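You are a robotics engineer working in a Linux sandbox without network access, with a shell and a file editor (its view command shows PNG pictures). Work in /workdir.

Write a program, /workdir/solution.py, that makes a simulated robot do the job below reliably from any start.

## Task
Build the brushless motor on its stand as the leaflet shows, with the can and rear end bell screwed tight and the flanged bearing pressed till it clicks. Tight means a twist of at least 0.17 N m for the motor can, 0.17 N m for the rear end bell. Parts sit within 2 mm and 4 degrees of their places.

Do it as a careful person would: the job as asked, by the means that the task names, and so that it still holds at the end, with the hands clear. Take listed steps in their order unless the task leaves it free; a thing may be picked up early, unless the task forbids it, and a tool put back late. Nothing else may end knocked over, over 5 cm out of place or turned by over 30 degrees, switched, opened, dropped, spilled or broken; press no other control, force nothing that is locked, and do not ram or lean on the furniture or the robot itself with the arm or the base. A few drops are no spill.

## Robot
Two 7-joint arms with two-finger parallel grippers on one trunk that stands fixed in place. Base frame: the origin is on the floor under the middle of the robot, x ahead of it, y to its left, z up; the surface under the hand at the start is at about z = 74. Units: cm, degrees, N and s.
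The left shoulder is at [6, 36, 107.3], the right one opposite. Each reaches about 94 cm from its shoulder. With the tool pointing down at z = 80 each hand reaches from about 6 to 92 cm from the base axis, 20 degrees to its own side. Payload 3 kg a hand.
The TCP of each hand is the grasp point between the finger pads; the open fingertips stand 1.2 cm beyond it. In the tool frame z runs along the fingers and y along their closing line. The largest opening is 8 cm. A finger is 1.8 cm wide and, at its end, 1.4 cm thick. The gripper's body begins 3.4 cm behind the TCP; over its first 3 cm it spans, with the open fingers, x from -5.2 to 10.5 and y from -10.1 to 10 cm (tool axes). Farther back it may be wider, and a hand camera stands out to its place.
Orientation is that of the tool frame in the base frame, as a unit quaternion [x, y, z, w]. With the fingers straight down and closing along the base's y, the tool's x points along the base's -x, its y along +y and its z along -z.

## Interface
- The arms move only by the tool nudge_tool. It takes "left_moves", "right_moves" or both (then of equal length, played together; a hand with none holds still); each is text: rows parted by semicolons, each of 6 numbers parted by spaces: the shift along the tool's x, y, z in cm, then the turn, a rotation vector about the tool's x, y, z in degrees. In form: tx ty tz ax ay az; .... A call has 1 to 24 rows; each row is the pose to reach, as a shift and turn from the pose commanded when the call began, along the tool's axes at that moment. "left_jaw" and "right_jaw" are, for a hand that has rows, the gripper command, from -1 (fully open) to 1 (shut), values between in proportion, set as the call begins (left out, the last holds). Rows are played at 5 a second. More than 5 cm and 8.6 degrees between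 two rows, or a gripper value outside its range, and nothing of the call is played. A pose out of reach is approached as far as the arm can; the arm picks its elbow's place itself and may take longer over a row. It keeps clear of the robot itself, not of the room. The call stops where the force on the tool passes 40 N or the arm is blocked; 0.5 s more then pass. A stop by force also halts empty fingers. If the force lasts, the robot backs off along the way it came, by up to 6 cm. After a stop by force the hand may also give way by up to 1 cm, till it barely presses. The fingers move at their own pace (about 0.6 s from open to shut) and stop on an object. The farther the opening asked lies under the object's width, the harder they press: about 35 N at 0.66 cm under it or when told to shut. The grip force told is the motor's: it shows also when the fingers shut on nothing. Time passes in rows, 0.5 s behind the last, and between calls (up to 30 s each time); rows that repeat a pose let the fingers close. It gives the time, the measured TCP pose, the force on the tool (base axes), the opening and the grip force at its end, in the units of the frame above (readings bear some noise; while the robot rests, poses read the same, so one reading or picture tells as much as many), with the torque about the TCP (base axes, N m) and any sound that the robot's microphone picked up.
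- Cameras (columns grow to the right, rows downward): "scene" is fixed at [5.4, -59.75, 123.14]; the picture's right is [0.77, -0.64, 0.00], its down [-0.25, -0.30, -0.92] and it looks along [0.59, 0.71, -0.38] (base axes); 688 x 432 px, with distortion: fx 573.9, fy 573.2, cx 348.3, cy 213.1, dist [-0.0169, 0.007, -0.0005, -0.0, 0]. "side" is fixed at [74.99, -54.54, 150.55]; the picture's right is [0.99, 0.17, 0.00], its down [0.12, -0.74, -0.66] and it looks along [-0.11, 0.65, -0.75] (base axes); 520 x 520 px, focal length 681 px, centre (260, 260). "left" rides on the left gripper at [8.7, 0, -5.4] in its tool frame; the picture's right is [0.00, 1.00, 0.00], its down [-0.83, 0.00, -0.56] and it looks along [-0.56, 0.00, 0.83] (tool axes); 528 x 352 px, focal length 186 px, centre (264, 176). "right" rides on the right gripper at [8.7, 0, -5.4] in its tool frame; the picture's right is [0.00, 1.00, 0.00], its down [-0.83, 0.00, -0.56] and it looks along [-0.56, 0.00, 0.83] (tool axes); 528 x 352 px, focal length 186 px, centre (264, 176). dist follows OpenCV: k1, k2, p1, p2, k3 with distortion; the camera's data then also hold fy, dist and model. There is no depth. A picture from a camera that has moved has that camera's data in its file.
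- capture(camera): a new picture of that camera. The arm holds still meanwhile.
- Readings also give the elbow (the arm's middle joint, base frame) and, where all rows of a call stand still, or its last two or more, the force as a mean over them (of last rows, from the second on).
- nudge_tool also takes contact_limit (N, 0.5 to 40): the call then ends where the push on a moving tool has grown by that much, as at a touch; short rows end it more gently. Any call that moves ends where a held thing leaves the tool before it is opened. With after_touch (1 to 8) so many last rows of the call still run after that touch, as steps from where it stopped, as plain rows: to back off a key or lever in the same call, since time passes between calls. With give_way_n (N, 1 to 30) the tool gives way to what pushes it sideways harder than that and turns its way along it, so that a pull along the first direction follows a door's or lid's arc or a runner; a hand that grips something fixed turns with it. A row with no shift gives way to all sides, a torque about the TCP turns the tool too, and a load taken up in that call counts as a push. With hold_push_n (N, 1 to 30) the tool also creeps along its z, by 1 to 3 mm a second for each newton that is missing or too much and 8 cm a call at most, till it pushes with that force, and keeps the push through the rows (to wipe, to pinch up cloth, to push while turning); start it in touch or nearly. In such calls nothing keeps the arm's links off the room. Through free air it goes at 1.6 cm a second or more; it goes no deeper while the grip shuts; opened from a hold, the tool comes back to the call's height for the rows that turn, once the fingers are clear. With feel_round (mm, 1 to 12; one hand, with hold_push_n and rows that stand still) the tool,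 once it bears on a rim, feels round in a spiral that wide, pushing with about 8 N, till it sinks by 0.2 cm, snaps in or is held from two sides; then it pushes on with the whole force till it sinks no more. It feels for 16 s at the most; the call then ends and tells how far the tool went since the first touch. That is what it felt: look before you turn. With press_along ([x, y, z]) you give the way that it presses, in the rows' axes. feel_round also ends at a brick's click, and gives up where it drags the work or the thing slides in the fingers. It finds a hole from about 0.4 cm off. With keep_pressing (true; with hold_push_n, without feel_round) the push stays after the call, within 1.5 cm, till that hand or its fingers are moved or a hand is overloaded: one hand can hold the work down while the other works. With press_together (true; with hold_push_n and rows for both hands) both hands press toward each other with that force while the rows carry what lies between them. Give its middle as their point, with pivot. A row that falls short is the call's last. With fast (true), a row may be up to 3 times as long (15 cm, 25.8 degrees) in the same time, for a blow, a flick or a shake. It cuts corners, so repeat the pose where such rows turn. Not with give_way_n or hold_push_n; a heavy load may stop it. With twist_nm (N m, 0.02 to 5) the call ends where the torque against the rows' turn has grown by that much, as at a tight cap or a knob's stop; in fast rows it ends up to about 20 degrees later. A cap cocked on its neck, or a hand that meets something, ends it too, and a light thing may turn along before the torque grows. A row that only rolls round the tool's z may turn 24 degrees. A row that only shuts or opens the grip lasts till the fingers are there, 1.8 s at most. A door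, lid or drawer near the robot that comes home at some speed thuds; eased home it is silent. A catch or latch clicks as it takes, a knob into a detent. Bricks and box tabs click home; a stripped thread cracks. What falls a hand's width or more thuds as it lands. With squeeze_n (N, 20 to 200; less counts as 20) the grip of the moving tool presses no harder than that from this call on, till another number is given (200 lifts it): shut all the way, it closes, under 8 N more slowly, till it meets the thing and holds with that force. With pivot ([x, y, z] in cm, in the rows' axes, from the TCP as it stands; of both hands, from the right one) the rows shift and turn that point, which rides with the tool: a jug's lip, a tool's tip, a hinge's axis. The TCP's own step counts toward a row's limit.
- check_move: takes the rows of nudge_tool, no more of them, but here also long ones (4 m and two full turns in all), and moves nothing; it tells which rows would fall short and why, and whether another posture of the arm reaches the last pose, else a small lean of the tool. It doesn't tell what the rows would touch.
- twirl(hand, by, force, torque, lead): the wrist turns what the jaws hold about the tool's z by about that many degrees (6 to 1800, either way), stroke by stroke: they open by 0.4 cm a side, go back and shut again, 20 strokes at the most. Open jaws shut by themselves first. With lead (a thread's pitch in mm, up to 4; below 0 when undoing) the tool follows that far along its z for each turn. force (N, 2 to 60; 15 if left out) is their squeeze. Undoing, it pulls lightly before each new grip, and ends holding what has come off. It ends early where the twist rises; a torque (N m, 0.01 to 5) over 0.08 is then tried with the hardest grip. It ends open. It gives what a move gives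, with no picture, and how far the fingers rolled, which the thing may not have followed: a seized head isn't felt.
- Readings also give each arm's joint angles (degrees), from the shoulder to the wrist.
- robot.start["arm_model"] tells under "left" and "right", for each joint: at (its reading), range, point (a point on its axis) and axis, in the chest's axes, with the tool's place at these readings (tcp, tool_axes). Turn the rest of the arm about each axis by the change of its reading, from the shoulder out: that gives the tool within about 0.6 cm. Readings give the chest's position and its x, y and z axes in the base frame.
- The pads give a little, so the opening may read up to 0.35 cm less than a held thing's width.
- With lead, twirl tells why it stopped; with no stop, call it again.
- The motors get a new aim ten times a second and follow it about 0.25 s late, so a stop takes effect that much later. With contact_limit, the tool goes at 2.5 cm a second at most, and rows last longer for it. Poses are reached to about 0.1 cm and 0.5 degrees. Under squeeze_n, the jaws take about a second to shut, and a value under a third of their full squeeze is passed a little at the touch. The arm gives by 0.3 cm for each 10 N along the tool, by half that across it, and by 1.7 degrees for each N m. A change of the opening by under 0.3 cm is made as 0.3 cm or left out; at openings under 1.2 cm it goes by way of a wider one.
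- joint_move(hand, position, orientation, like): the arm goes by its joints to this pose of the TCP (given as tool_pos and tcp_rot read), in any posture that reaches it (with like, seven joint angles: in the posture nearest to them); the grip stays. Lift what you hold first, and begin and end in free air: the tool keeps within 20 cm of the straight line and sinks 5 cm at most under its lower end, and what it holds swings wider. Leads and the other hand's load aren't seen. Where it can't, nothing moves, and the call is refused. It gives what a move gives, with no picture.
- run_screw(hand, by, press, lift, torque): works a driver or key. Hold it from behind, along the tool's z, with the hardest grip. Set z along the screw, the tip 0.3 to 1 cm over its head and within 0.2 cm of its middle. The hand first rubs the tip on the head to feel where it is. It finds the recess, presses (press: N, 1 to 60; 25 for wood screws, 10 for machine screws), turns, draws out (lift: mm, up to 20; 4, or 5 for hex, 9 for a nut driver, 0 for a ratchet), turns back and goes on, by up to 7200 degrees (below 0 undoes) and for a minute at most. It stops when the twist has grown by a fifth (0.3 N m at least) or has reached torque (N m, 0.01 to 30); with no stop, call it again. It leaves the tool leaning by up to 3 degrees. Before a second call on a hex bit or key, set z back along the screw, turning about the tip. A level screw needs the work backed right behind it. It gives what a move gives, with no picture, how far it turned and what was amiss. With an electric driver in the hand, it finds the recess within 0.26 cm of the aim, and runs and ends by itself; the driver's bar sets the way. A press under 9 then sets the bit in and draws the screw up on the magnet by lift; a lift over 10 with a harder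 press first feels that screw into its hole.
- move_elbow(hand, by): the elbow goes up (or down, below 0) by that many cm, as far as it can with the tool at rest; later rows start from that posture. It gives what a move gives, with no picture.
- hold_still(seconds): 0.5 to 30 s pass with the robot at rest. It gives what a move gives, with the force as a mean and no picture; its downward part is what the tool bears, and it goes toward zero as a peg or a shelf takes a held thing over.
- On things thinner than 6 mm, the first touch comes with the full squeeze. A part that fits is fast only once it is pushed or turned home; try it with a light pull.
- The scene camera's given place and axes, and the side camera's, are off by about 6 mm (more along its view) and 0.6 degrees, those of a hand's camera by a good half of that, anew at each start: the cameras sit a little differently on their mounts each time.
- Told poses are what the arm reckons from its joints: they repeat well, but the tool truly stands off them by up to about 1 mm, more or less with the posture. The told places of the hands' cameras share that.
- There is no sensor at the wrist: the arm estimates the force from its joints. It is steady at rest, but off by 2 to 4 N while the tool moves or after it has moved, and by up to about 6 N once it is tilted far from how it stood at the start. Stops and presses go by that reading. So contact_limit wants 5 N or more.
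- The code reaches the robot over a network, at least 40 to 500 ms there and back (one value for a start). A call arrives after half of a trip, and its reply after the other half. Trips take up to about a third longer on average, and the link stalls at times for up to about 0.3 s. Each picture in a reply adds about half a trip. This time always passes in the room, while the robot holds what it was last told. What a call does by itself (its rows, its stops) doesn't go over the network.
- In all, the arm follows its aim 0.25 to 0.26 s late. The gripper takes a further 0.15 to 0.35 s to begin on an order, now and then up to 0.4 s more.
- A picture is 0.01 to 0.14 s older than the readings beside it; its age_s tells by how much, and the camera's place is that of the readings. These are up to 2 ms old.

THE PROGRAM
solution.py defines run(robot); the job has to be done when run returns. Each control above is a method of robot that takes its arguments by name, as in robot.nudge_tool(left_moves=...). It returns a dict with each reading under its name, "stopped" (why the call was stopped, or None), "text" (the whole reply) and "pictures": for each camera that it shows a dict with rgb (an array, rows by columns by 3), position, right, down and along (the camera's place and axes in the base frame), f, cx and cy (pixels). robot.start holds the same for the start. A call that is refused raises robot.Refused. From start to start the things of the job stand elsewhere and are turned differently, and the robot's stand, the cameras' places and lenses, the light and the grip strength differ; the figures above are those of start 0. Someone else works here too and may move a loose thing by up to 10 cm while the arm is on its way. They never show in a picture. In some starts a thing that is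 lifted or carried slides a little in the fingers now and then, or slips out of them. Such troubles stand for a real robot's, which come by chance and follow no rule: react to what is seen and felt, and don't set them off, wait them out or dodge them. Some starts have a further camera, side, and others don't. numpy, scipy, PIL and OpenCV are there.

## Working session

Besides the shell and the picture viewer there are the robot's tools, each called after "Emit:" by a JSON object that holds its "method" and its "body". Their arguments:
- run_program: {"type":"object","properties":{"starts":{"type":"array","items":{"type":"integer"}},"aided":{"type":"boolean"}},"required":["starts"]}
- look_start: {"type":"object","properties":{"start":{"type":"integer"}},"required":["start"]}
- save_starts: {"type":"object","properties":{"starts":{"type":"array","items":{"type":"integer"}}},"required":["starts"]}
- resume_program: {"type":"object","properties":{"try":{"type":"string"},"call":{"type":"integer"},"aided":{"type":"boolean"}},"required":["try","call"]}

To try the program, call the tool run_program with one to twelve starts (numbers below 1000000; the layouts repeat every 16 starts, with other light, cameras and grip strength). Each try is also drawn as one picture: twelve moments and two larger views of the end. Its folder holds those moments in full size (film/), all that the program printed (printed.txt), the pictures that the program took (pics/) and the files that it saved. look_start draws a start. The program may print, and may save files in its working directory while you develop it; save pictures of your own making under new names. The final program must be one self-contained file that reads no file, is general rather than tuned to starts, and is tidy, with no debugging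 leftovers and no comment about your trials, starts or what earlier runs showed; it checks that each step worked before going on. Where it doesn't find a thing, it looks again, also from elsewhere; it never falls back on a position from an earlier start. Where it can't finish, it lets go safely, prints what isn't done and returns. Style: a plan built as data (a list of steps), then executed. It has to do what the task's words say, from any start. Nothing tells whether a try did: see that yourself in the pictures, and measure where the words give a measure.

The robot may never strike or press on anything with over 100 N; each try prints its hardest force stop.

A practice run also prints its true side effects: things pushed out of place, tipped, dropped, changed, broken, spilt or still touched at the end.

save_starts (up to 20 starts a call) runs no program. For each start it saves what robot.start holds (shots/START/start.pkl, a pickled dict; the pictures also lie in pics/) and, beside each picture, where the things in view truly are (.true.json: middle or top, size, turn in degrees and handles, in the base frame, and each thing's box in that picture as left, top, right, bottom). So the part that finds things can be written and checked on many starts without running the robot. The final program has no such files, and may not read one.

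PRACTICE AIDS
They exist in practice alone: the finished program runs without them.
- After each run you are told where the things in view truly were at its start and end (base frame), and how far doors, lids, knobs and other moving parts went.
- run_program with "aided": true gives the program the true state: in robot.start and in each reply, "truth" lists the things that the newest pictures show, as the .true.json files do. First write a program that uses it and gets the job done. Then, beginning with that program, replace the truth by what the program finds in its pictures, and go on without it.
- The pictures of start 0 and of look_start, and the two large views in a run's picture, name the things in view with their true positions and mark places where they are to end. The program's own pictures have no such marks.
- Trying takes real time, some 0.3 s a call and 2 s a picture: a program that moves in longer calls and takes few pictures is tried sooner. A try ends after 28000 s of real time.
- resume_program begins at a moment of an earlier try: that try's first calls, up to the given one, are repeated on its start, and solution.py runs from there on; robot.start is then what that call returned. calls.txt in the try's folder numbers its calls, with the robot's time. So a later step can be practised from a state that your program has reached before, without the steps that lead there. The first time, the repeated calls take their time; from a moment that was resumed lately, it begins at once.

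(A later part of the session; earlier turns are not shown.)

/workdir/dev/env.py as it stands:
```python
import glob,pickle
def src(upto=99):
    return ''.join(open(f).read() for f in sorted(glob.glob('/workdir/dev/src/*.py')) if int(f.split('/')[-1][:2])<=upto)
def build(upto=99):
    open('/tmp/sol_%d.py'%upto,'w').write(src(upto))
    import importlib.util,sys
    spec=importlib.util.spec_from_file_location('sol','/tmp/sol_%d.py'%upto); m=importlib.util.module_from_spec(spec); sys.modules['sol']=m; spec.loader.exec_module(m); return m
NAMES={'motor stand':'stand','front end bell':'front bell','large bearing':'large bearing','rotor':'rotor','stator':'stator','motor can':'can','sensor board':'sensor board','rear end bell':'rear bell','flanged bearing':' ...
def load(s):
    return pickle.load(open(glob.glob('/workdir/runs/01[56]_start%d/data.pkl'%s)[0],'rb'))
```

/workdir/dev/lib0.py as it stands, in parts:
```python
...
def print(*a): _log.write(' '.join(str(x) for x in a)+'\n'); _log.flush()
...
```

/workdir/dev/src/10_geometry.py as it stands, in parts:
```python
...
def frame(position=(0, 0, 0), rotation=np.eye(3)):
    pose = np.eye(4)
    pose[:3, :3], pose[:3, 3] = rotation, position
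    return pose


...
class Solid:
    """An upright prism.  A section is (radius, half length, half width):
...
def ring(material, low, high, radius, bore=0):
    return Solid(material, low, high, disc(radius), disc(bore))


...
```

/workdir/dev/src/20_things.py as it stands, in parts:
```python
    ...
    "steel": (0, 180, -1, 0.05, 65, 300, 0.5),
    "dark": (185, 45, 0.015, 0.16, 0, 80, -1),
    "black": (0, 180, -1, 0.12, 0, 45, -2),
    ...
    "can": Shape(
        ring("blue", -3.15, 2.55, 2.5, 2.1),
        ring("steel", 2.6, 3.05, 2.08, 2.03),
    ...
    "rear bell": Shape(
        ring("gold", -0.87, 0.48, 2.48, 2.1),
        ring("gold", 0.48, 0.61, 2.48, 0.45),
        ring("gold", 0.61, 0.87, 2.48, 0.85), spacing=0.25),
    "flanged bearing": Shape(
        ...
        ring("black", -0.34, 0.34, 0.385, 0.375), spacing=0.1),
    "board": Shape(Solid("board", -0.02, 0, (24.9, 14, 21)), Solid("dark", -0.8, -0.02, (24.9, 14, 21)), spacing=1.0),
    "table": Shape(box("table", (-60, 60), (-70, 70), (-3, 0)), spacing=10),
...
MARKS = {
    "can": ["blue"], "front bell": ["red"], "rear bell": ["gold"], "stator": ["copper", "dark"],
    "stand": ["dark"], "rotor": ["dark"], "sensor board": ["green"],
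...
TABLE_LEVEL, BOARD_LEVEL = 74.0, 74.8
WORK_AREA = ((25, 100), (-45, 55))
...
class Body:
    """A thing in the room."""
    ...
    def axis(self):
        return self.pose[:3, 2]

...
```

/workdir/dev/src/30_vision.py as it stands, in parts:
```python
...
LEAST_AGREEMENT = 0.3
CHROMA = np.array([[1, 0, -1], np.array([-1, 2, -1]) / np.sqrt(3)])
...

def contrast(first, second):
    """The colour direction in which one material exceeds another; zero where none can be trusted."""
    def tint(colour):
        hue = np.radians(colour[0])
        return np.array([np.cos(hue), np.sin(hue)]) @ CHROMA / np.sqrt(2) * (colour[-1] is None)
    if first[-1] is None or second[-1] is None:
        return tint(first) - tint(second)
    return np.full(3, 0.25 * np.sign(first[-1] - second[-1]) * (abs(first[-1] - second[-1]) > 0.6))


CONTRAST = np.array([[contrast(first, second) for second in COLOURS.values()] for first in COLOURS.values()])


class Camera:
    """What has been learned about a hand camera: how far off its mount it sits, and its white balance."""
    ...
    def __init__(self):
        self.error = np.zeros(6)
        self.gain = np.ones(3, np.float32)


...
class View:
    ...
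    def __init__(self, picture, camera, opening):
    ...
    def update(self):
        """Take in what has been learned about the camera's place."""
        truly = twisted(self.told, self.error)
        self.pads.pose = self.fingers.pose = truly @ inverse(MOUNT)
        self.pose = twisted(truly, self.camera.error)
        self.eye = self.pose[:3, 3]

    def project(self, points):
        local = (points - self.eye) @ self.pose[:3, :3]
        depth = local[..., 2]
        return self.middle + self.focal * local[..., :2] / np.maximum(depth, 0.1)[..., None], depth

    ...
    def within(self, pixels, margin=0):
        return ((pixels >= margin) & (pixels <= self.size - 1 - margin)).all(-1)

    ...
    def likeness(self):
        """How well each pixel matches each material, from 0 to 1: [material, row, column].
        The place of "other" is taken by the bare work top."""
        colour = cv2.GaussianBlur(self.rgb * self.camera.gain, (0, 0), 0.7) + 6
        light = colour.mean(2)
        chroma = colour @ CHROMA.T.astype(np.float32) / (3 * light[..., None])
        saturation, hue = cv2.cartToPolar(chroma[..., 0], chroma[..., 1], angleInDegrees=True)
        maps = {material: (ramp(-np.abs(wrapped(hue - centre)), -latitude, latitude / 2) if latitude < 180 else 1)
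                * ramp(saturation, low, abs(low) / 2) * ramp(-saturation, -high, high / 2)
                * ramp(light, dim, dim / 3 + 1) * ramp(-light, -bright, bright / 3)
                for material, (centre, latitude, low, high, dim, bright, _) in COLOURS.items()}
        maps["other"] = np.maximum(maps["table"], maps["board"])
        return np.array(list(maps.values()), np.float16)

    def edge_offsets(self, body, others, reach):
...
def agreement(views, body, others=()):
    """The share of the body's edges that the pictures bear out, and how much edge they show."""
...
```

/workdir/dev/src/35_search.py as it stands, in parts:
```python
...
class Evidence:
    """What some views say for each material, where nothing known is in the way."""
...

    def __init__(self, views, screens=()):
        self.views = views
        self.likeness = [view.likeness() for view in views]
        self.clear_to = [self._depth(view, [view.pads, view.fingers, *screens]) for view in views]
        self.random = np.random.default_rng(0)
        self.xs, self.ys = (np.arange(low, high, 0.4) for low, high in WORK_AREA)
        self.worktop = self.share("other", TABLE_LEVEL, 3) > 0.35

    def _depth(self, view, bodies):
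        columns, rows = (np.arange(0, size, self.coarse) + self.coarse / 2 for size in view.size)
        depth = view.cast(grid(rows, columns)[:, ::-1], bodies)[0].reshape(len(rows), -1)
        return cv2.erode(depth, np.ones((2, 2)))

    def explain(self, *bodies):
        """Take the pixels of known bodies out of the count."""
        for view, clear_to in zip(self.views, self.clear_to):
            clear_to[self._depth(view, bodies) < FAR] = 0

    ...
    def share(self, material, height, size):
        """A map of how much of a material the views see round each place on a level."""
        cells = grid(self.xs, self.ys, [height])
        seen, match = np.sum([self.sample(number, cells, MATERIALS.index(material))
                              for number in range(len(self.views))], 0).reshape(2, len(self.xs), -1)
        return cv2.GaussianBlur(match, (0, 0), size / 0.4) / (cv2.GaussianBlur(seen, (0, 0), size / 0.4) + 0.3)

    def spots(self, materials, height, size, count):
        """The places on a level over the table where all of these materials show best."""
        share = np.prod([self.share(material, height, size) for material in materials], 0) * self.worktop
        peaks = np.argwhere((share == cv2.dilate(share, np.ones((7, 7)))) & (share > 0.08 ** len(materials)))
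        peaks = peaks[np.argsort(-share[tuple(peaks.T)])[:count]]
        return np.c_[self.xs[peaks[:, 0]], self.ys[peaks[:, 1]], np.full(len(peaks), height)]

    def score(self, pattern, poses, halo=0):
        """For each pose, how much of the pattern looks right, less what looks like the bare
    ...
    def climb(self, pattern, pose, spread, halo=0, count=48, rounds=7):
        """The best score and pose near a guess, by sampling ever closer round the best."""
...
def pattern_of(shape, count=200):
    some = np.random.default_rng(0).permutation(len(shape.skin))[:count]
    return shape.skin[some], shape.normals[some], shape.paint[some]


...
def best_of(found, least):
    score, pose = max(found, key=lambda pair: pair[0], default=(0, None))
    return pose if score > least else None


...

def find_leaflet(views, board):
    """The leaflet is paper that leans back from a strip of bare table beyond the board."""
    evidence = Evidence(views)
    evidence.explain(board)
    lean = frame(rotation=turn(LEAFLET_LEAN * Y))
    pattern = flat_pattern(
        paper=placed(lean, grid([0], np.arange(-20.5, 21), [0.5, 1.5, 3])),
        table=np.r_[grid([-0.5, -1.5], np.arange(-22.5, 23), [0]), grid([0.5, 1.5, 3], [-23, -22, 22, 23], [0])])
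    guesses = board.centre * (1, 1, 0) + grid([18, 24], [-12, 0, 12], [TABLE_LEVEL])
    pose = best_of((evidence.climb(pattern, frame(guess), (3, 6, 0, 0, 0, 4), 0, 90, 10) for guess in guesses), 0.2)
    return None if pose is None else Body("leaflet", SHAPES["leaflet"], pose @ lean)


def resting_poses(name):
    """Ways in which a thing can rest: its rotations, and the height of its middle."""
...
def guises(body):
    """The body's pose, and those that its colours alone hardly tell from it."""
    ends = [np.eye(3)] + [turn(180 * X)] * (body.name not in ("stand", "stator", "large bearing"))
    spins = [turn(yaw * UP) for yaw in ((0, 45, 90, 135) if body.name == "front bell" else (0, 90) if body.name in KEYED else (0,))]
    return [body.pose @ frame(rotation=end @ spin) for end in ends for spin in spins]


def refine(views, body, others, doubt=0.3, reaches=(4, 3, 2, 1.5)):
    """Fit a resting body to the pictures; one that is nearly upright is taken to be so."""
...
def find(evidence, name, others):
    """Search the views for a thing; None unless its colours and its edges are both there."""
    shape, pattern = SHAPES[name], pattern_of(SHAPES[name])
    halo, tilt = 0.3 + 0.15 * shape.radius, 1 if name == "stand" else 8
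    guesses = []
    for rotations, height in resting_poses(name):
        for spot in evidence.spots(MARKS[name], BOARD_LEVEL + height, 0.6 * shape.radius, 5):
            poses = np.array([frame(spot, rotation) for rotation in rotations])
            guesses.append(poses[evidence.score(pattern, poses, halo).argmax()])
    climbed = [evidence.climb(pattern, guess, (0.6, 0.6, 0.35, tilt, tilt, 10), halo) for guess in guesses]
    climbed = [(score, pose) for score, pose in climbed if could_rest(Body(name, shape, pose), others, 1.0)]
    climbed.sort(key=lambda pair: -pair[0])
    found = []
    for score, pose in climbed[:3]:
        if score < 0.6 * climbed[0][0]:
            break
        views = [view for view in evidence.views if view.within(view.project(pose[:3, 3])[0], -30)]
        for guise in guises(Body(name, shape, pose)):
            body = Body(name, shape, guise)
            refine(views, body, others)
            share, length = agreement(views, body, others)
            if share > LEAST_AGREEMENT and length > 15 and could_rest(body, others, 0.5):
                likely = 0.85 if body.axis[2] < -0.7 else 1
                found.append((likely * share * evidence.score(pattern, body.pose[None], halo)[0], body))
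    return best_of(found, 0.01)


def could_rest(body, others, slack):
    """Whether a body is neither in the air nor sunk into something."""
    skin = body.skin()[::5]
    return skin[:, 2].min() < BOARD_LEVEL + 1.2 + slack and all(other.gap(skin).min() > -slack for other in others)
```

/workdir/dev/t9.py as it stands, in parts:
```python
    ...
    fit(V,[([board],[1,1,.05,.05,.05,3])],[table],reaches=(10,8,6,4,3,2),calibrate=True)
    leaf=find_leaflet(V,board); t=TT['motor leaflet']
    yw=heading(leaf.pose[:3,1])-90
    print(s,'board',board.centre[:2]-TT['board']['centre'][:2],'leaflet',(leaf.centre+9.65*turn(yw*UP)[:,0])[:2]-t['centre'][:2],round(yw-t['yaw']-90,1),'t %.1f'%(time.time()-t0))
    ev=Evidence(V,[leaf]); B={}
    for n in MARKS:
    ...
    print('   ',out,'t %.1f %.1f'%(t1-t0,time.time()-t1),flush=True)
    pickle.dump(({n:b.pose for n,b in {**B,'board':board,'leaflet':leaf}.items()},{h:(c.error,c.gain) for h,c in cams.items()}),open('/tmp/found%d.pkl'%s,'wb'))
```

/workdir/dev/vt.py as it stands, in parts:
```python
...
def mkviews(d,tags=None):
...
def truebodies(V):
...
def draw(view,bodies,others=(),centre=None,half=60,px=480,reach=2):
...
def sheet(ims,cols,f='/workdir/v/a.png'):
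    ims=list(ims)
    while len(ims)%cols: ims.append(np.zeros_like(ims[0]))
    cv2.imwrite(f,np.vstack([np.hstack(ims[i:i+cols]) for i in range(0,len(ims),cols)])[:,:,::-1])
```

```bash
cd /workdir/dev; cat > t10.py <<'E'
from vt import *
import sys,time
np.set_printoptions(precision=2,suppress=True,linewidth=200)
ims=[]
for a in sys.argv[1:]:
  s,name=a.split(':'); s=int(s); print('==',a)
  d=load(s); cams,V=mkviews(d,['over','A','B','D']); P,C=pickle.load(open('/tmp/found%d.pkl'%s,'rb'))
  for h,c in cams.items(): c.error,c.gain=C[h]
  for v in V: v.update()
  B={n:Body(n,SHAPES[n],p) for n,p in P.items()}; T=truebodies(V)
  ev=Evidence(V,[B['leaflet']]); table=Body('table',SHAPES['table'],frame((60,0,74)))
  kn=[b for n,b in B.items() if n in list(MARKS)[:list(MARKS).index(name)]]
  ev.explain(*kn); O=[table,B['board'],B['leaflet']]+kn
  shape=SHAPES[name]; pat=pattern_of(shape); halo=0.3 + 0.15 * shape.radius
  print('true',T[name].centre,T[name].tilt,ev.score(pat,T[name].pose[None],halo),agreement(V,T[name],O))
  for rots,h in resting_poses(name):
    for spot in ev.spots(MARKS[name],BOARD_LEVEL+h,.6*shape.radius,5):
        poses=np.array([frame(spot,r) for r in rots]); sc=ev.score(pat,poses,halo)
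        c,p=ev.climb(pat,poses[sc.argmax()],(.6,.6,.35,8,8,10),halo)
        print(spot,'%.2f -> %.2f'%(sc.max(),c),p[:3,3],p[:3,2],could_rest(Body(name,shape,p),O,1))
        if np.linalg.norm(p[:3,3]-T[name].centre)<1.5:
            for g in guises(Body(name,shape,p)):
                b=Body(name,shape,g); refine(V,b,O); print('      ',b.centre,b.axis,np.round(agreement(V,b,O),2),ev.score(pat,b.pose[None],halo),could_rest(b,O,.5))
  vs=sorted([v for v in V if v.within(v.project(T[name].centre)[0],0)],key=lambda v:np.linalg.norm(v.eye-T[name].centre))[:4]
  ims+=[draw(v,[B.get(name,T[name])],O,half=186*shape.extent*1.5/v.project(T[name].centre)[1],px=300) for v in vs]+[np.zeros((300,300,3),np.uint8)]*(4-len(vs))
sheet(ims,4)
E
python t10.py "3:front bell" "4:can" "6:stator" "3:large bearing" "0:flanged bearing" "0:can"
```

```text
== 3:front bell
true [59.   2.5 75.6] 0 [1.34] (np.float64(0.6314864567138032), np.float64(1481.9732960624651))
[59.   2.6 75.8] 1.29 -> 1.39 [59.11  2.57 75.52] [0.07 0.01 1.  ] True
       [59.    2.5  75.48] [0. 0. 1.] [   0.68 1386.21] [1.35] True
       [59.    2.5  75.48] [0. 0. 1.] [   0.68 1388.07] [1.36] True
       [58.99  2.5  75.48] [0. 0. 1.] [   0.65 1363.55] [1.36] True
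       [59.01  2.51 75.48] [0. 0. 1.] [   0.61 1358.93] [1.27] True
       [58.99  2.5  74.96] [ 0.  0. -1.] [  0.64 558.31] [1.34] True
       [59.    2.57 75.05] [-0. -0. -1.] [  0.44 544.35] [1.24] True
       [58.99  2.49 74.92] [ 0. -0. -1.] [  0.58 559.25] [1.38] True
       [58.99  2.5  74.89] [ 0. -0. -1.] [  0.77 586.9 ] [1.39] True
== 4:can
true [76.3 23.5 76.9] 101 [0.54] (np.float64(0.08048527872966169), np.float64(882.3942169282485))
[75.   23.   78.15] 0.62 -> 0.84 [75.58 23.05 77.31] [0.31 0.18 0.93] True
       [76.47 23.46 76.68] [0.51 0.22 0.83] [  0.23 880.24] [0.75] False
       [76.12 23.35 76.6 ] [-0.37 -0.2  -0.91] [  0.4  515.06] [0.8] False
[87.4   5.   78.15] 0.20 -> 0.21 [87.16  4.33 78.54] [-0.06  0.2   0.98] True
[75.4 23.4 77. ] 0.99 -> 1.08 [75.1  23.24 76.75] [0.96 0.18 0.22] True
       [75.5  23.23 76.83] [0.92 0.17 0.34] [  0.21 606.62] [0.96] False
       [75.53 23.19 76.32] [-0.9  -0.26 -0.35] [  0.17 957.21] [0.7] False
[79.4 19.8 77. ] -0.27 -> 0.35 [77.67 22.54 77.72] [-0.96  0.26  0.13] True
== 6:stator
true [82.7 -7.8 76. ] 90 [0.08] (np.float64(0.18255780738556013), np.float64(743.6434308068656))
[85.8  -7.4  77.33] 0.04 -> 0.15 [87.12 -5.93 78.06] [0.22 0.2  0.95] True
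== 3:large bearing
true [77.6 27.1 75.7] 0 [0.91] (np.float64(0.7326023504792366), np.float64(766.6816978058213))
[84.2  53.8  75.35] 0.18 -> 0.41 [83.   54.53 74.68] [-0.26 -0.08  0.96] True
[89.   54.6  75.35] 0.09 -> 0.33 [87.4  54.91 74.57] [-0.47 -0.31  0.83] True
[79.   54.6  75.35] 0.25 -> 0.45 [78.4  53.9  75.18] [-0.4  -0.12  0.91] True
[67.8  54.6  75.35] 0.22 -> 0.47 [66.37 56.42 75.55] [ 0.07 -0.08  0.99] True
[77.8  27.4  75.35] 0.74 -> 1.05 [77.68 27.18 75.75] [-0.04 -0.08  1.  ] True
       [77.71 27.17 75.62] [-0. -0.  1.] [  0.88 765.61] [1.01] True
== 0:flanged bearing
true [ 58.2 -12.6  75.7] 0 [0.68] (np.float64(0.38136420677071686), np.float64(727.3486838857922))
[40.6  13.   75.35] -0.15 -> 0.72 [39.13 13.08 75.24] [-0.37  0.24  0.9 ] True
[40.6  22.2  75.35] -0.27 -> 0.72 [39.04 21.31 75.75] [-0.19  0.3   0.93] True
[40.6   1.8  75.35] -0.19 -> 0.60 [39.14  2.68 75.32] [-0.31  0.01  0.95] True
[40.6   8.6  75.35] -0.15 -> 0.61 [39.19  8.8  76.44] [-0.23 -0.07  0.97] True
[40.6  -7.4  75.35] -0.27 -> 0.65 [38.29 -7.22 75.51] [-0.36  0.05  0.93] True
== 0:can
true [ 78.6 -16.   76.5] 90 [0.36] (np.float64(0.11559524736391324), np.float64(868.7325496989893))
[ 77.8  -16.2   78.15] 0.42 -> 0.69 [ 78.27 -15.53  78.19] [0.29 0.22 0.93] True
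[ 79. -17.  77.] 0.74 -> 1.09 [ 78.66 -16.68  76.44] [ 0.24 -0.97  0.03] True
       [ 78.66 -16.53  76.62] [ 0.28 -0.96 -0.04] [  0.58 546.8 ] [1.04] True
       [ 78.58 -16.07  76.55] [-0.28  0.96  0.03] [  0.75 904.77] [0.82] True
```

View /workdir/v/a.png

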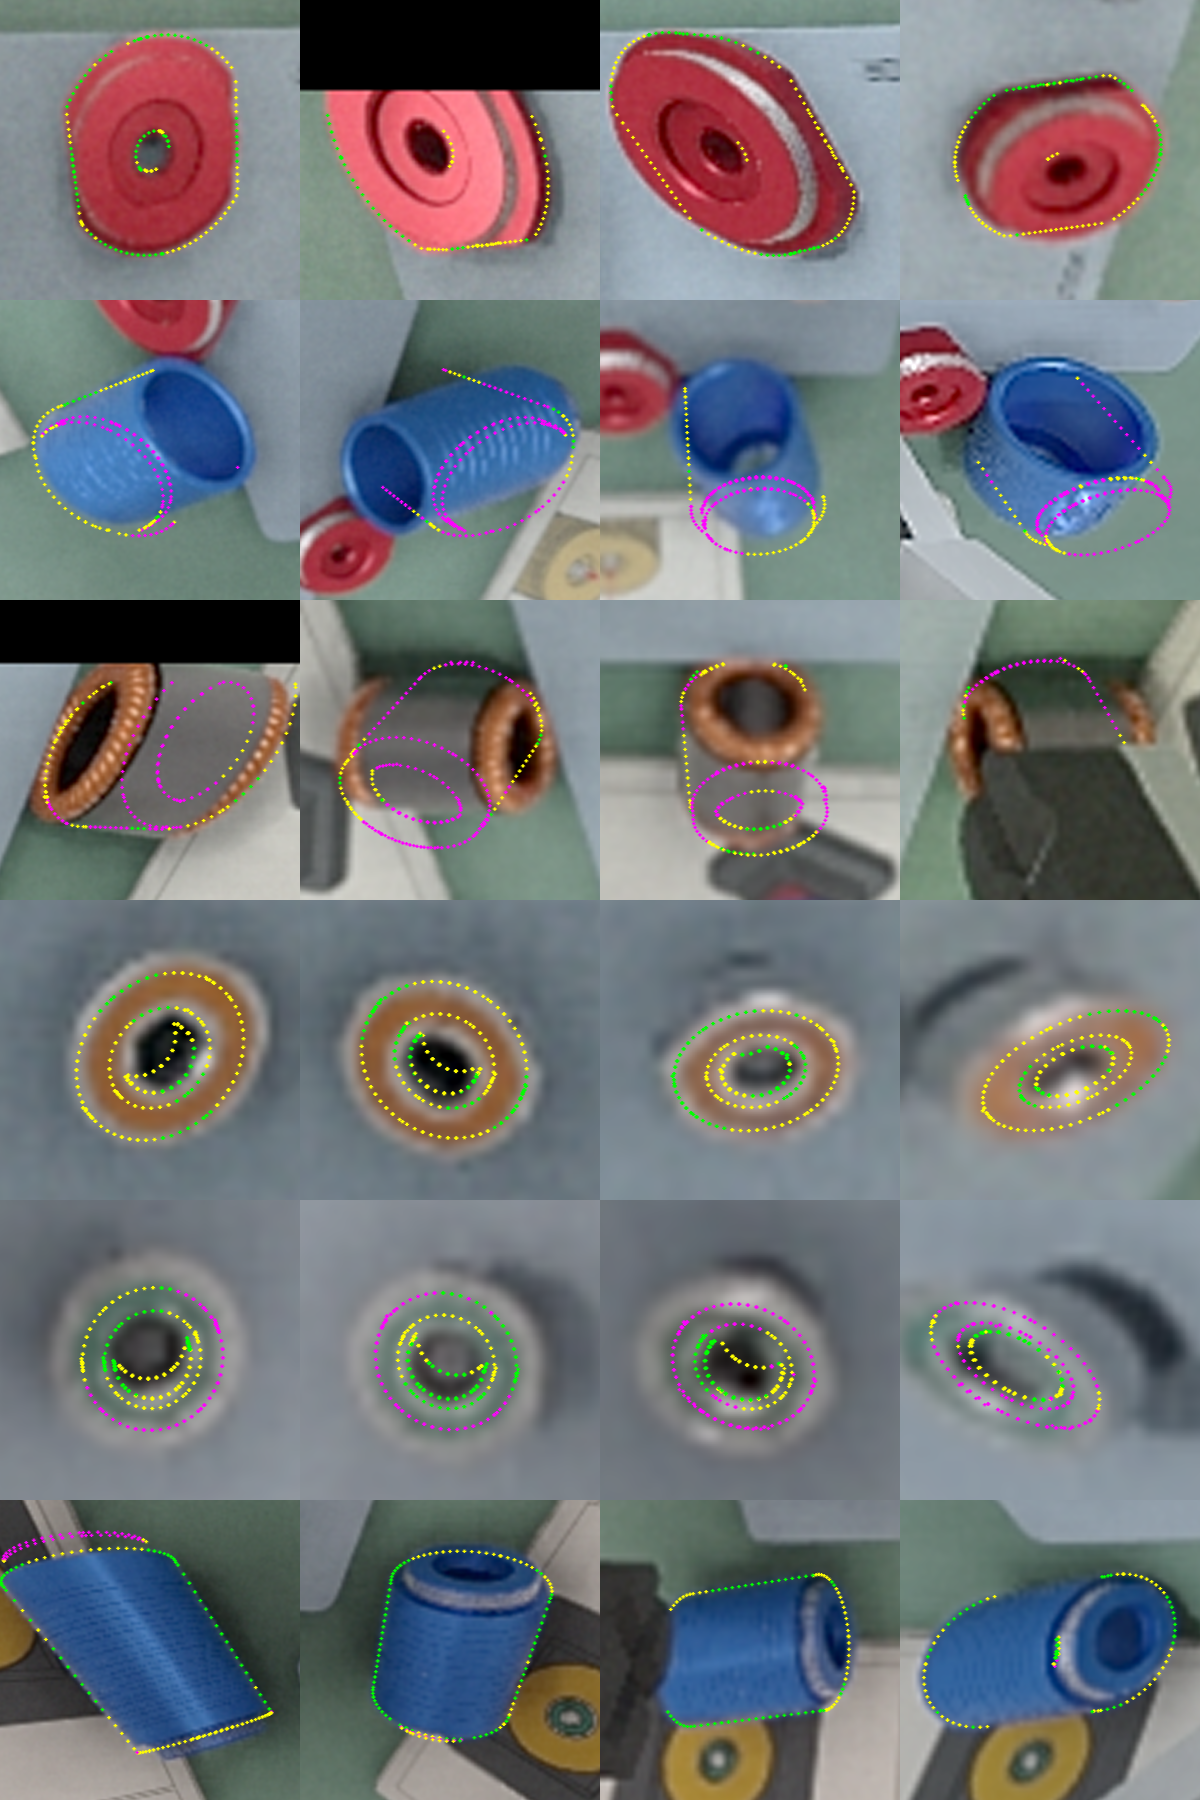

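```bash
cd /workdir/dev; python - <<'E'
p='/workdir/dev/src/20_things.py'
s=open(p).read()
s=s.replace('ring("blue", -3.15, 2.55, 2.5, 2.1)','ring("blue", -3.15, 2.55, 2.5)')
s=s.replace('''        ring("gold", -0.87, 0.48, 2.48, 2.1),
        ring("gold", 0.48, 0.61, 2.48, 0.45),
''','''        ring("gold", -0.87, 0.61, 2.48, 0.45),
''')
s=s.replace('"dark": (185, 45, 0.015, 0.16, 0, 80, -1)','"dark": (0, 180, -1, 0.16, 0, 90, -1)')
s=s.replace('"stator": ["copper", "dark"]','"stator": ["copper"]')
open(p,'w').write(s)
p='/workdir/dev/src/30_vision.py'
s=open(p).read()
s=s.replace('''        maps["other"] = np.maximum(maps["table"], maps["board"])
''','''        maps["other"] = np.maximum(maps["table"], maps["board"])
        maps["dark"] *= 1 - maps["other"]
''')
open(p,'w').write(s)
p='/workdir/dev/src/35_search.py'
s=open(p).read()
s=s.replace('''    def __init__(self, views, screens=()):
        self.views = views
        self.likeness = [view.likeness() for view in views]
        self.clear_to = [self._depth(view, [view.pads, view.fingers, *screens]) for view in views]
        self.random = np.random.default_rng(0)
        self.xs, self.ys = (np.arange(low, high, 0.4) for low, high in WORK_AREA)
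        self.worktop = self.share("other", TABLE_LEVEL, 3) > 0.35
''','''    def __init__(self, views, worktop=1):
        self.views, self.worktop = views, worktop
        self.likeness = [view.likeness() for view in views]
        self.clear_to = [self._depth(view, [view.pads, view.fingers]) for view in views]
        self.random = np.random.default_rng(0)
        self.xs, self.ys = (np.arange(low, high, 0.4) for low, high in WORK_AREA)
''')
s=s.replace('''    def spots(self''','''    def map_worktop(self):
        """From now on, look only over the table."""
        bare = np.uint8(self.share("other", TABLE_LEVEL, 0.8) > 0.5)
        outlines = cv2.findContours(bare, cv2.RETR_EXTERNAL, cv2.CHAIN_APPROX_SIMPLE)[0]
        hull = cv2.fillConvexPoly(0 * bare, cv2.convexHull(max(outlines, key=cv2.contourArea)), 1)
        self.worktop = cv2.erode(hull, np.ones((9, 9)))

    def spots(self''')
s=s.replace('''def find_leaflet(views, board):
    """The leaflet is paper that leans back from a strip of bare table beyond the board."""
    evidence = Evidence(views)
    evidence.explain(board)
''','''def find_leaflet(evidence, board):
    """The leaflet is paper that leans back from a strip of bare table beyond the board."""
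''')
s=s.replace('''    climbed = [evidence.climb(pattern, guess, (0.6, 0.6, 0.35, tilt, tilt, 10), halo) for guess in guesses]''','''    spread = (0.4 + 0.15 * shape.radius,) * 2 + (0.35, tilt, tilt, 10)
    climbed = [evidence.climb(pattern, guess, spread, halo) for guess in guesses]''')
s=s.replace('''                likely = 0.85 if body.axis[2] < -0.7 else 1
                found.append((likely * share * evidence.score(pattern, body.pose[None], halo)[0], body))
    return best_of(found, 0.01)''','''                likely = 0.7 if body.axis[2] < -0.7 and name != "stator" else 1
                found.append((likely * score * length * (share - LEAST_AGREEMENT), body))
    return best_of(found, 0)''')
open(p,'w').write(s)
p='/workdir/dev/t9.py'
s=open(p).read()
s=s.replace("leaf=find_leaflet(V,board);","ev=Evidence(V); ev.map_worktop(); leaf=find_leaflet(ev,board);").replace("ev=Evidence(V,[leaf]); B={}","ev.explain(leaf); B={}")
open(p,'w').write(s)
p='/workdir/dev/t10.py'
s=open(p).read()
s=s.replace("ev=Evidence(V,[B['leaflet']]);","ev=Evidence(V); ev.map_worktop(); ev.explain(B['leaflet']);")
open(p,'w').write(s)
E
cat > all9.sh <<'E'
export OMP_NUM_THREADS=1 OPENBLAS_NUM_THREADS=1; (python t9.py $1 0 1 2 3 4 5 6 7 > /tmp/o1 2>&1 & sleep 1; python t9.py $1 8 9 10 11 12 13 14 15 > /tmp/o2 2>&1; wait); cat /tmp/o1 /tmp/o2
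E
sh all9.sh over,A,B,D
```

```text
0 board [ 0.02 -0.08] leaflet [-0.03  0.06] 0.3 t 2.2
   MISSING flanged bearing
     0.11 0.08 0.16 0.08 0.10 0.05 0.07 0.08 t 15.3 2.0
1 board [-0.08  0.02] leaflet [-0.13  0.12] 0.2 t 2.0
   MISSING flanged bearing
     0.11 0.05 0.05 0.06 0.09 0.05 0.06 0.08 t 16.2 2.0
2 board [-0.01 -0.03] leaflet [-0.11  0.07] 0.4 t 2.1
   MISSING flanged bearing
     0.16 0.13 0.06 0.09 0.05 0.06 0.05 0.07 t 15.0 2.1
3 board [0.03 0.03] leaflet [-0.05  0.31] -0.4 t 2.2
    flanged bearing [ 0.01 -0.01 -0.09] tilt 0/0 yaw 0.0 agree 0.49 646 
     0.15 0.05 0.09 0.14 0.04 0.07 0.04 0.10 0.09 t 14.6 2.2
4 board [0.02 0.07] leaflet [ 0.09 -0.06] -0.8 t 2.3
   MISSING rotor
   MISSING flanged bearing
    can [-0.4  -0.19  0.03] tilt 77/101 yaw 0.0 agree 0.61 1068 BAD
     0.40 0.10 0.11 0.07 0.02 0.05 0.08 t 16.9 2.0
5 board [-0.01 -0.1 ] leaflet [-0.23 -0.47] 0.1 t 2.4
   MISSING flanged bearing
     0.07 0.05 0.04 0.06 0.09 0.06 0.12 0.13 t 16.6 2.1
6 board [-0.06 -0.02] leaflet [-0.14  0.04] -0.7 t 2.3
    flanged bearing [-0.09 -0.04 -0.12] tilt 0/0 yaw 0.0 agree 0.46 720 
     0.09 0.08 0.08 0.09 0.06 0.04 0.06 0.06 0.12 t 17.1 2.5
7 board [0.02 0.12] leaflet [-0.09  0.31] -0.1 t 2.3
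    flanged bearing [ 0.04  0.08 -0.16] tilt 0/0 yaw 0.0 agree 0.46 704 
     0.14 0.09 0.11 0.15 0.11 0.11 0.11 0.14 0.16 t 16.7 2.3
8 board [-0.04  0.03] leaflet [-0.13  0.16] -0.8 t 2.2
    flanged bearing [-0.02 -0.1  -0.06] tilt 0/0 yaw 0.0 agree 0.48 698 
     0.11 0.03 0.07 0.07 0.05 0.03 0.07 0.02 0.10 t 15.3 2.3
9 board [0.04 0.02] leaflet [-0.08  0.26] 0.3 t 2.0
   MISSING flanged bearing
    can [-0.59  0.06  0.18] tilt 70/108 yaw 0.0 agree 0.64 632 BAD
     0.59 0.09 0.04 0.03 0.06 0.06 0.08 0.06 t 15.7 2.0
10 board [-0.01  0.08] leaflet [0.03 0.1 ] -0.2 t 2.1
   MISSING flanged bearing
     0.12 0.05 0.01 0.09 0.04 0.05 0.08 0.06 t 14.2 1.9
11 board [0.12 0.05] leaflet [0.48 0.46] 1.2 t 2.1
     0.10 0.09 0.13 0.05 0.12 0.13 0.12 0.06 0.10 t 13.9 2.2
12 board [ 0.03 -0.02] leaflet [ 0.06 -0.03] -0.5 t 2.2
   MISSING flanged bearing
     0.09 0.04 0.03 0.07 0.12 0.06 0.08 0.04 t 16.7 2.2
13 board [-0.12  0.09] leaflet [-0.14  0.33] 0.0 t 2.3
    flanged bearing [-0.09  0.07 -0.11] tilt 17/0 yaw 0.0 agree 0.47 618 BAD
     0.11 0.09 0.04 0.07 0.12 0.08 0.10 0.09 0.11 t 15.2 2.6
14 board [-0.03 -0.03] leaflet [-0.14  0.06] -0.3 t 2.4
    flanged bearing [-0.04 -0.08 -0.09] tilt 0/0 yaw 0.0 agree 0.49 718 
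     0.12 0.02 0.10 0.07 0.06 0.07 0.08 0.08 0.09 t 16.0 2.6
15 board [ 0.01 -0.08] leaflet [0.02 0.02] -0.5 t 2.3
   MISSING flanged bearing
     0.11 0.15 0.05 0.07 0.05 0.06 0.09 0.08 t 17.5 2.1
```

```bash
cd /workdir/dev; python t10.py "4:can" "9:can" "4:rotor" "0:flanged bearing" "5:flanged bearing" "13:flanged bearing"
```

```text
== 4:can
true [76.3 23.5 76.9] 101 [0.71] (np.float64(0.08011668851645237), np.float64(865.0884435706031))
[75.4  23.   78.15] 0.57 -> 0.91 [75.1  23.15 77.18] [0.2  0.33 0.92] True
       [75.68 23.37 76.84] [0.24 0.31 0.92] [  0.09 904.85] [0.93] False
       [75.99 23.45 76.63] [-0.33 -0.26 -0.91] [  0.36 509.91] [0.97] False
[76.2 23.4 77. ] 1.08 -> 1.16 [76.16 23.42 76.78] [-0.98 -0.19  0.  ] True
       [75.97 23.33 76.88] [-0.93 -0.27  0.23] [   0.6  1044.26] [1.05] True
       [76.47 23.48 76.79] [ 0.94  0.28 -0.22] [  0.97 488.84] [1.] True
== 9:can
true [73.7  1.2 77.1] 108 [0.38] (np.float64(0.057542539047017706), np.float64(463.7535810329674))
[73.8   1.   78.15] 0.36 -> 0.56 [74.12  0.96 76.48] [ 0.19 -0.06  0.98] False
       [74.76  1.32 75.37] [ 0.04 -0.22  0.98] [  0.34 518.6 ] [0.38] False
       [74.32  1.1  75.26] [-0.07  0.06 -1.  ] [  0.5  172.14] [0.26] False
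[73.4  1.4 77. ] 0.62 -> 0.77 [73.55  1.36 76.88] [-0.98  0.15  0.13] True
       [73.12  1.25 77.27] [-0.93  0.08  0.35] [  0.64 635.34] [0.64] True
       [73.63  1.2  77.09] [ 0.93 -0.08 -0.35] [  0.91 348.66] [0.64] True
== 4:rotor
true [58.1 17.8 79.8] 0 [0.83] (np.float64(0.8622929350885389), np.float64(564.3404121182971))
[90.2 48.2 80. ] 0.04 -> 0.30 [89.85 48.46 79.61] [-0.77  0.2   0.61] True
[87.8 51.8 80. ] 0.07 -> 0.20 [89.52 50.92 79.43] [-0.23 -0.16  0.96] True
[83.4 48.2 80. ] 0.00 -> 0.17 [85.69 47.74 80.49] [-0.32 -0.18  0.93] True
[78.6 41.8 80. ] -0.15 -> 0.15 [79.66 42.63 81.24] [-0.66 -0.05  0.75] False
[81.4 51.8 80. ] 0.14 -> 0.31 [81.59 53.22 79.97] [-0.44  0.23  0.87] True
[92.2  51.8  75.62] 0.12 -> 0.26 [93.88 52.03 76.24] [-0.97  0.2  -0.12] True
[85.8  51.8  75.62] 0.14 -> 0.34 [86.36 52.83 75.67] [1.   0.06 0.01] True
[58.2  17.8  75.62] -0.78 -> -0.33 [58.53 17.88 76.72] [-0.28 -0.94  0.2 ] True
[51.8  27.8  75.62] -0.48 -> -0.30 [51.19 28.08 74.81] [-0.71 -0.67  0.22] False
[67.8  -9.   75.62] -0.64 -> -0.29 [67.91 -8.13 75.34] [ 0.1  -0.89 -0.44] False
== 0:flanged bearing
true [ 58.2 -12.6  75.7] 0 [0.69] (np.float64(0.3802716700282353), np.float64(727.3121242628636))
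[61.   47.   75.35] -0.22 -> 0.61 [59.7  48.44 76.14] [ 0.26 -0.11  0.96] True
[47.4  45.8  75.35] -0.18 -> 0.31 [46.97 48.16 76.2 ] [ 0.47 -0.13  0.87] True
[97.8  46.6  75.35] -0.22 -> 0.39 [98.41 47.81 76.34] [-0.08 -0.42  0.9 ] True
[42.2  46.2  75.35] -0.22 -> 0.45 [39.57 47.6  77.21] [ 0.34 -0.1   0.94] True
[71.8  46.6  75.35] -0.34 -> 0.34 [72.61 48.19 76.12] [-0.12 -0.26  0.96] True
== 5:flanged bearing
true [69.1 -9.7 75.7] 0 [0.1] (np.float64(0.5723776174260866), np.float64(716.1128580272041))
[65.4  47.4  75.35] -0.19 -> 0.62 [65.81 49.15 75.18] [ 0.34 -0.09  0.94] True
[62.2  47.4  75.35] -0.22 -> 0.49 [62.64 48.78 76.42] [ 0.37 -0.19  0.91] True
[70.2  47.   75.35] -0.29 -> 0.47 [71.71 48.58 76.23] [-0.04 -0.14  0.99] True
[53.   47.   75.35] -0.16 -> 0.49 [52.09 48.57 76.75] [ 0.21 -0.09  0.97] True
[59.   46.2  75.35] -0.24 -> 0.33 [58.99 48.16 76.39] [ 0.36 -0.29  0.89] True
== 13:flanged bearing
true [66.7 -2.5 75.7] 0 [0.46] (np.float64(0.3314356063650266), np.float64(633.6791254495993))
[46.6  54.6  75.35] -0.43 -> 0.46 [43.55 54.78 75.41] [ 0.17 -0.07  0.98] True
[97.   -6.6  75.35] 0.02 -> 0.09 [97.44 -5.78 75.93] [-0.21  0.06  0.98] True
[87.8  -4.6  75.35] -0.12 -> 0.16 [89.45 -4.34 76.67] [0.11 0.2  0.97] True
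[67.   -2.6  75.35] 0.16 -> 0.52 [66.82 -2.49 75.73] [ 0.01 -0.01  1.  ] True
       [66.75 -2.46 75.48] [ 0. -0.  1.] [  0.41 626.45] [0.32] True
       [66.75 -2.46 75.48] [-0.  0. -1.] [  0.43 604.06] [0.06] True
[94.2  -6.2  75.35] -0.03 -> 0.09 [96.27 -5.78 75.63] [0.04 0.59 0.81] True
```

View /workdir/v/a.png

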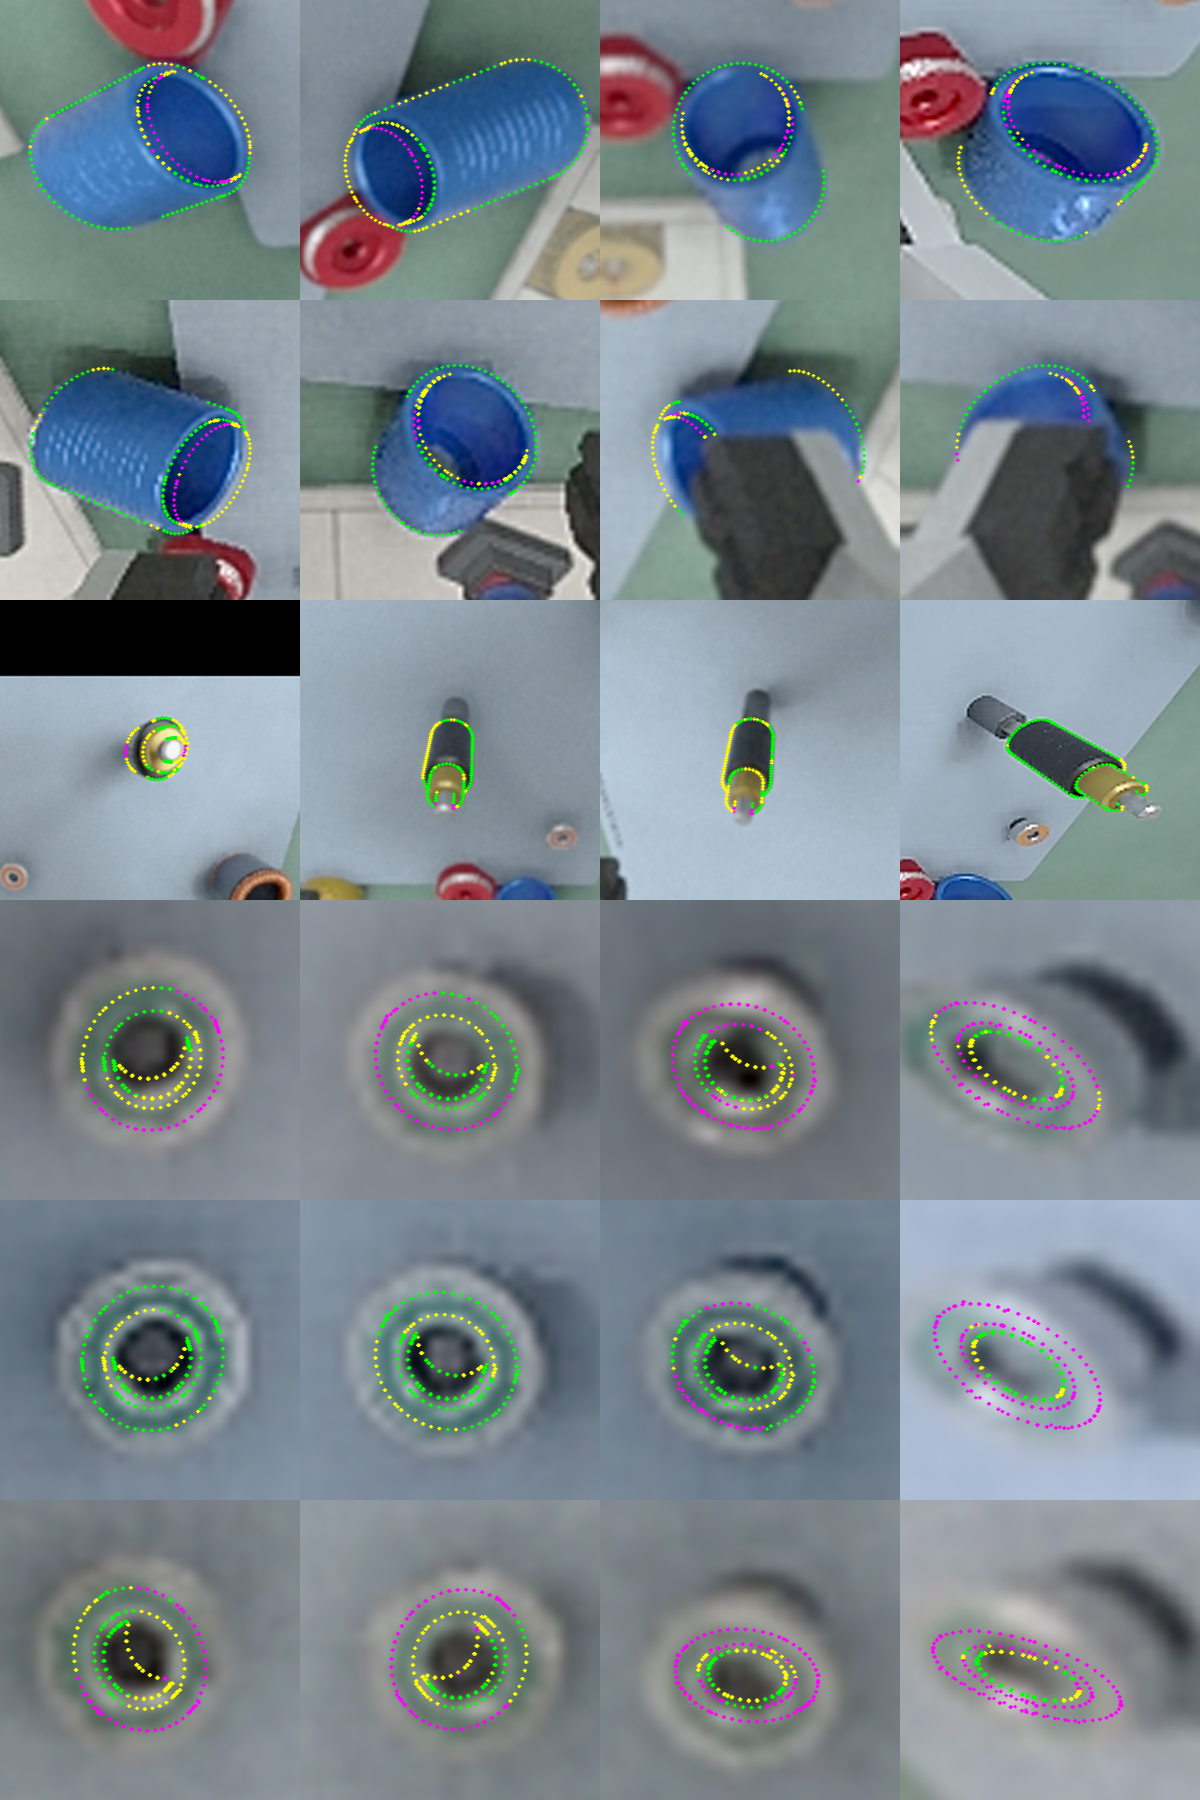

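```bash
cd /workdir/dev; python - <<'E'
p='/workdir/dev/src/20_things.py'
s=open(p).read()
s=s.replace('Solid("dark", -0.8, -0.02, (24.9, 14, 21))','Solid("dark", -3, -0.02, (24.9, 14, 21))')
open(p,'w').write(s)
p='/workdir/dev/src/30_vision.py'
s=open(p).read()
old=s[s.index('def contrast('):s.index('CONTRAST =')]
new='''def contrast(first, second):
    """The colour direction in which one material exceeds another, stronger for the pale ones."""
    def tint(colour):
        hue, latitude, saturation = colour[:3]
        direction = np.array([np.cos(np.radians(hue)), np.sin(np.radians(hue))]) @ CHROMA / np.sqrt(2)
        return direction * (latitude < 180) * (1.7 if saturation < 0.05 else 1)
    if first[-1] is None or second[-1] is None:
        return tint(first) * (first[-1] is None) - tint(second) * (second[-1] is None)
    if abs(first[-1] - second[-1]) > 0.6:
        return np.full(3, 0.25 * np.sign(first[-1] - second[-1]))
    return tint(first) - tint(second)


'''
s=s.replace(old,new)
open(p,'w').write(s)
p='/workdir/dev/src/35_search.py'
s=open(p).read()
s=s.replace('bare = np.uint8(self.share("other", TABLE_LEVEL, 0.8) > 0.5)','bare = np.uint8(self.share("table", TABLE_LEVEL, 0.8) > 0.6)')
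s=s.replace('likely * score * length * (share - LEAST_AGREEMENT)','likely * score * length * (share - LEAST_AGREEMENT) ** 3')
open(p,'w').write(s)
E
sh all9.sh over,A,B,D
```

```text
0 board [ 0.02 -0.08] leaflet [0.01 0.05] 0.0 t 1.8
   MISSING flanged bearing
     0.11 0.08 0.16 0.08 0.10 0.06 0.07 0.08 t 13.0 1.7
1 board [-0.08  0.02] leaflet [-0.07  0.34] -0.1 t 1.8
   MISSING flanged bearing
     0.11 0.04 0.05 0.06 0.09 0.05 0.06 0.08 t 15.1 1.9
2 board [-0.01 -0.03] leaflet [-0.11  0.07] 0.4 t 1.9
   MISSING flanged bearing
     0.16 0.14 0.07 0.09 0.05 0.07 0.05 0.08 t 14.1 1.8
3 board [0.03 0.03] leaflet [-0.05  0.36] -0.5 t 1.9
     0.15 0.05 0.09 0.14 0.04 0.07 0.04 0.10 0.06 t 14.0 2.3
4 board [0.02 0.07] leaflet [ 0.15 -0.08] -1.0 t 2.0
   MISSING rotor
   MISSING flanged bearing
     0.13 0.10 0.11 0.07 0.02 0.05 0.07 t 15.7 1.8
5 board [-0.01 -0.1 ] leaflet [-0.21 -0.36] -0.0 t 2.1
   MISSING flanged bearing
     0.08 0.05 0.04 0.06 0.09 0.06 0.13 0.13 t 15.6 1.9
6 board [-0.06 -0.02] leaflet [-0.09  0.03] -0.7 t 2.1
     0.09 0.08 0.08 0.09 0.06 0.05 0.06 0.08 0.10 t 15.2 2.3
7 board [0.02 0.12] leaflet [-0.09  0.31] -0.1 t 2.1
     0.14 0.09 0.11 0.15 0.11 0.11 0.11 0.14 0.13 t 14.5 2.3
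8 board [-0.04  0.03] leaflet [-0.13  0.16] -0.8 t 1.8
     0.10 0.04 0.07 0.07 0.05 0.03 0.07 0.03 0.09 t 13.1 2.1
9 board [0.04 0.02] leaflet [-0.04  0.26] 0.3 t 1.8
   MISSING can
   MISSING stand
   MISSING sensor board
   MISSING flanged bearing
     0.09 0.05 0.04 0.06 0.06 t 12.3 1.3
10 board [-0.01  0.08] leaflet [0.01 0.11] -0.1 t 2.0
     0.12 0.05 0.01 0.09 0.03 0.05 0.08 0.06 0.03 t 14.0 2.3
11 board [0.12 0.05] leaflet [0.49 0.41] 1.2 t 2.2
     0.10 0.09 0.13 0.05 0.12 0.13 0.12 0.06 0.11 t 14.0 2.4
12 board [ 0.03 -0.02] leaflet [ 0.06 -0.03] -0.5 t 2.1
   MISSING flanged bearing
     0.09 0.05 0.03 0.06 0.12 0.06 0.08 0.04 t 15.4 2.0
13 board [-0.12  0.09] leaflet [-0.13  0.33] 0.0 t 2.1
    flanged bearing [ 0.01  0.07 -0.16] tilt 0/0 yaw 0.0 agree 0.46 895 
     0.11 0.09 0.04 0.07 0.12 0.08 0.10 0.09 0.16 t 14.2 2.3
14 board [-0.03 -0.03] leaflet [-0.15  0.06] -0.3 t 2.0
     0.11 0.03 0.10 0.07 0.06 0.07 0.08 0.08 0.08 t 14.2 2.3
15 board [ 0.01 -0.08] leaflet [0.02 0.02] -0.5 t 2.1
   MISSING flanged bearing
     0.11 0.15 0.05 0.07 0.04 0.06 0.09 0.08 t 15.1 1.9
```

```bash
cd /workdir/dev; cat > t11.py <<'E'
from vt import *
import sys
ims=[]
for s in map(int,sys.argv[1:]):
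  d=load(s); cams,V=mkviews(d,['over','A','B','D']); P,C=pickle.load(open('/tmp/found%d.pkl'%s,'rb'))
  for h,c in cams.items(): c.error,c.gain=C[h]
  for v in V: v.update()
  ev=Evidence(V); ev.map_worktop()
  ims.append((255*np.dstack([ev.worktop*.5,ev.share('table',74,.8),ev.share('board',74.8,.8)])).astype(np.uint8)[::-1,::-1])
sheet(ims,4)
E
python t11.py 0 1 2 4 5 9 12 15
```

```text
(no output)
```

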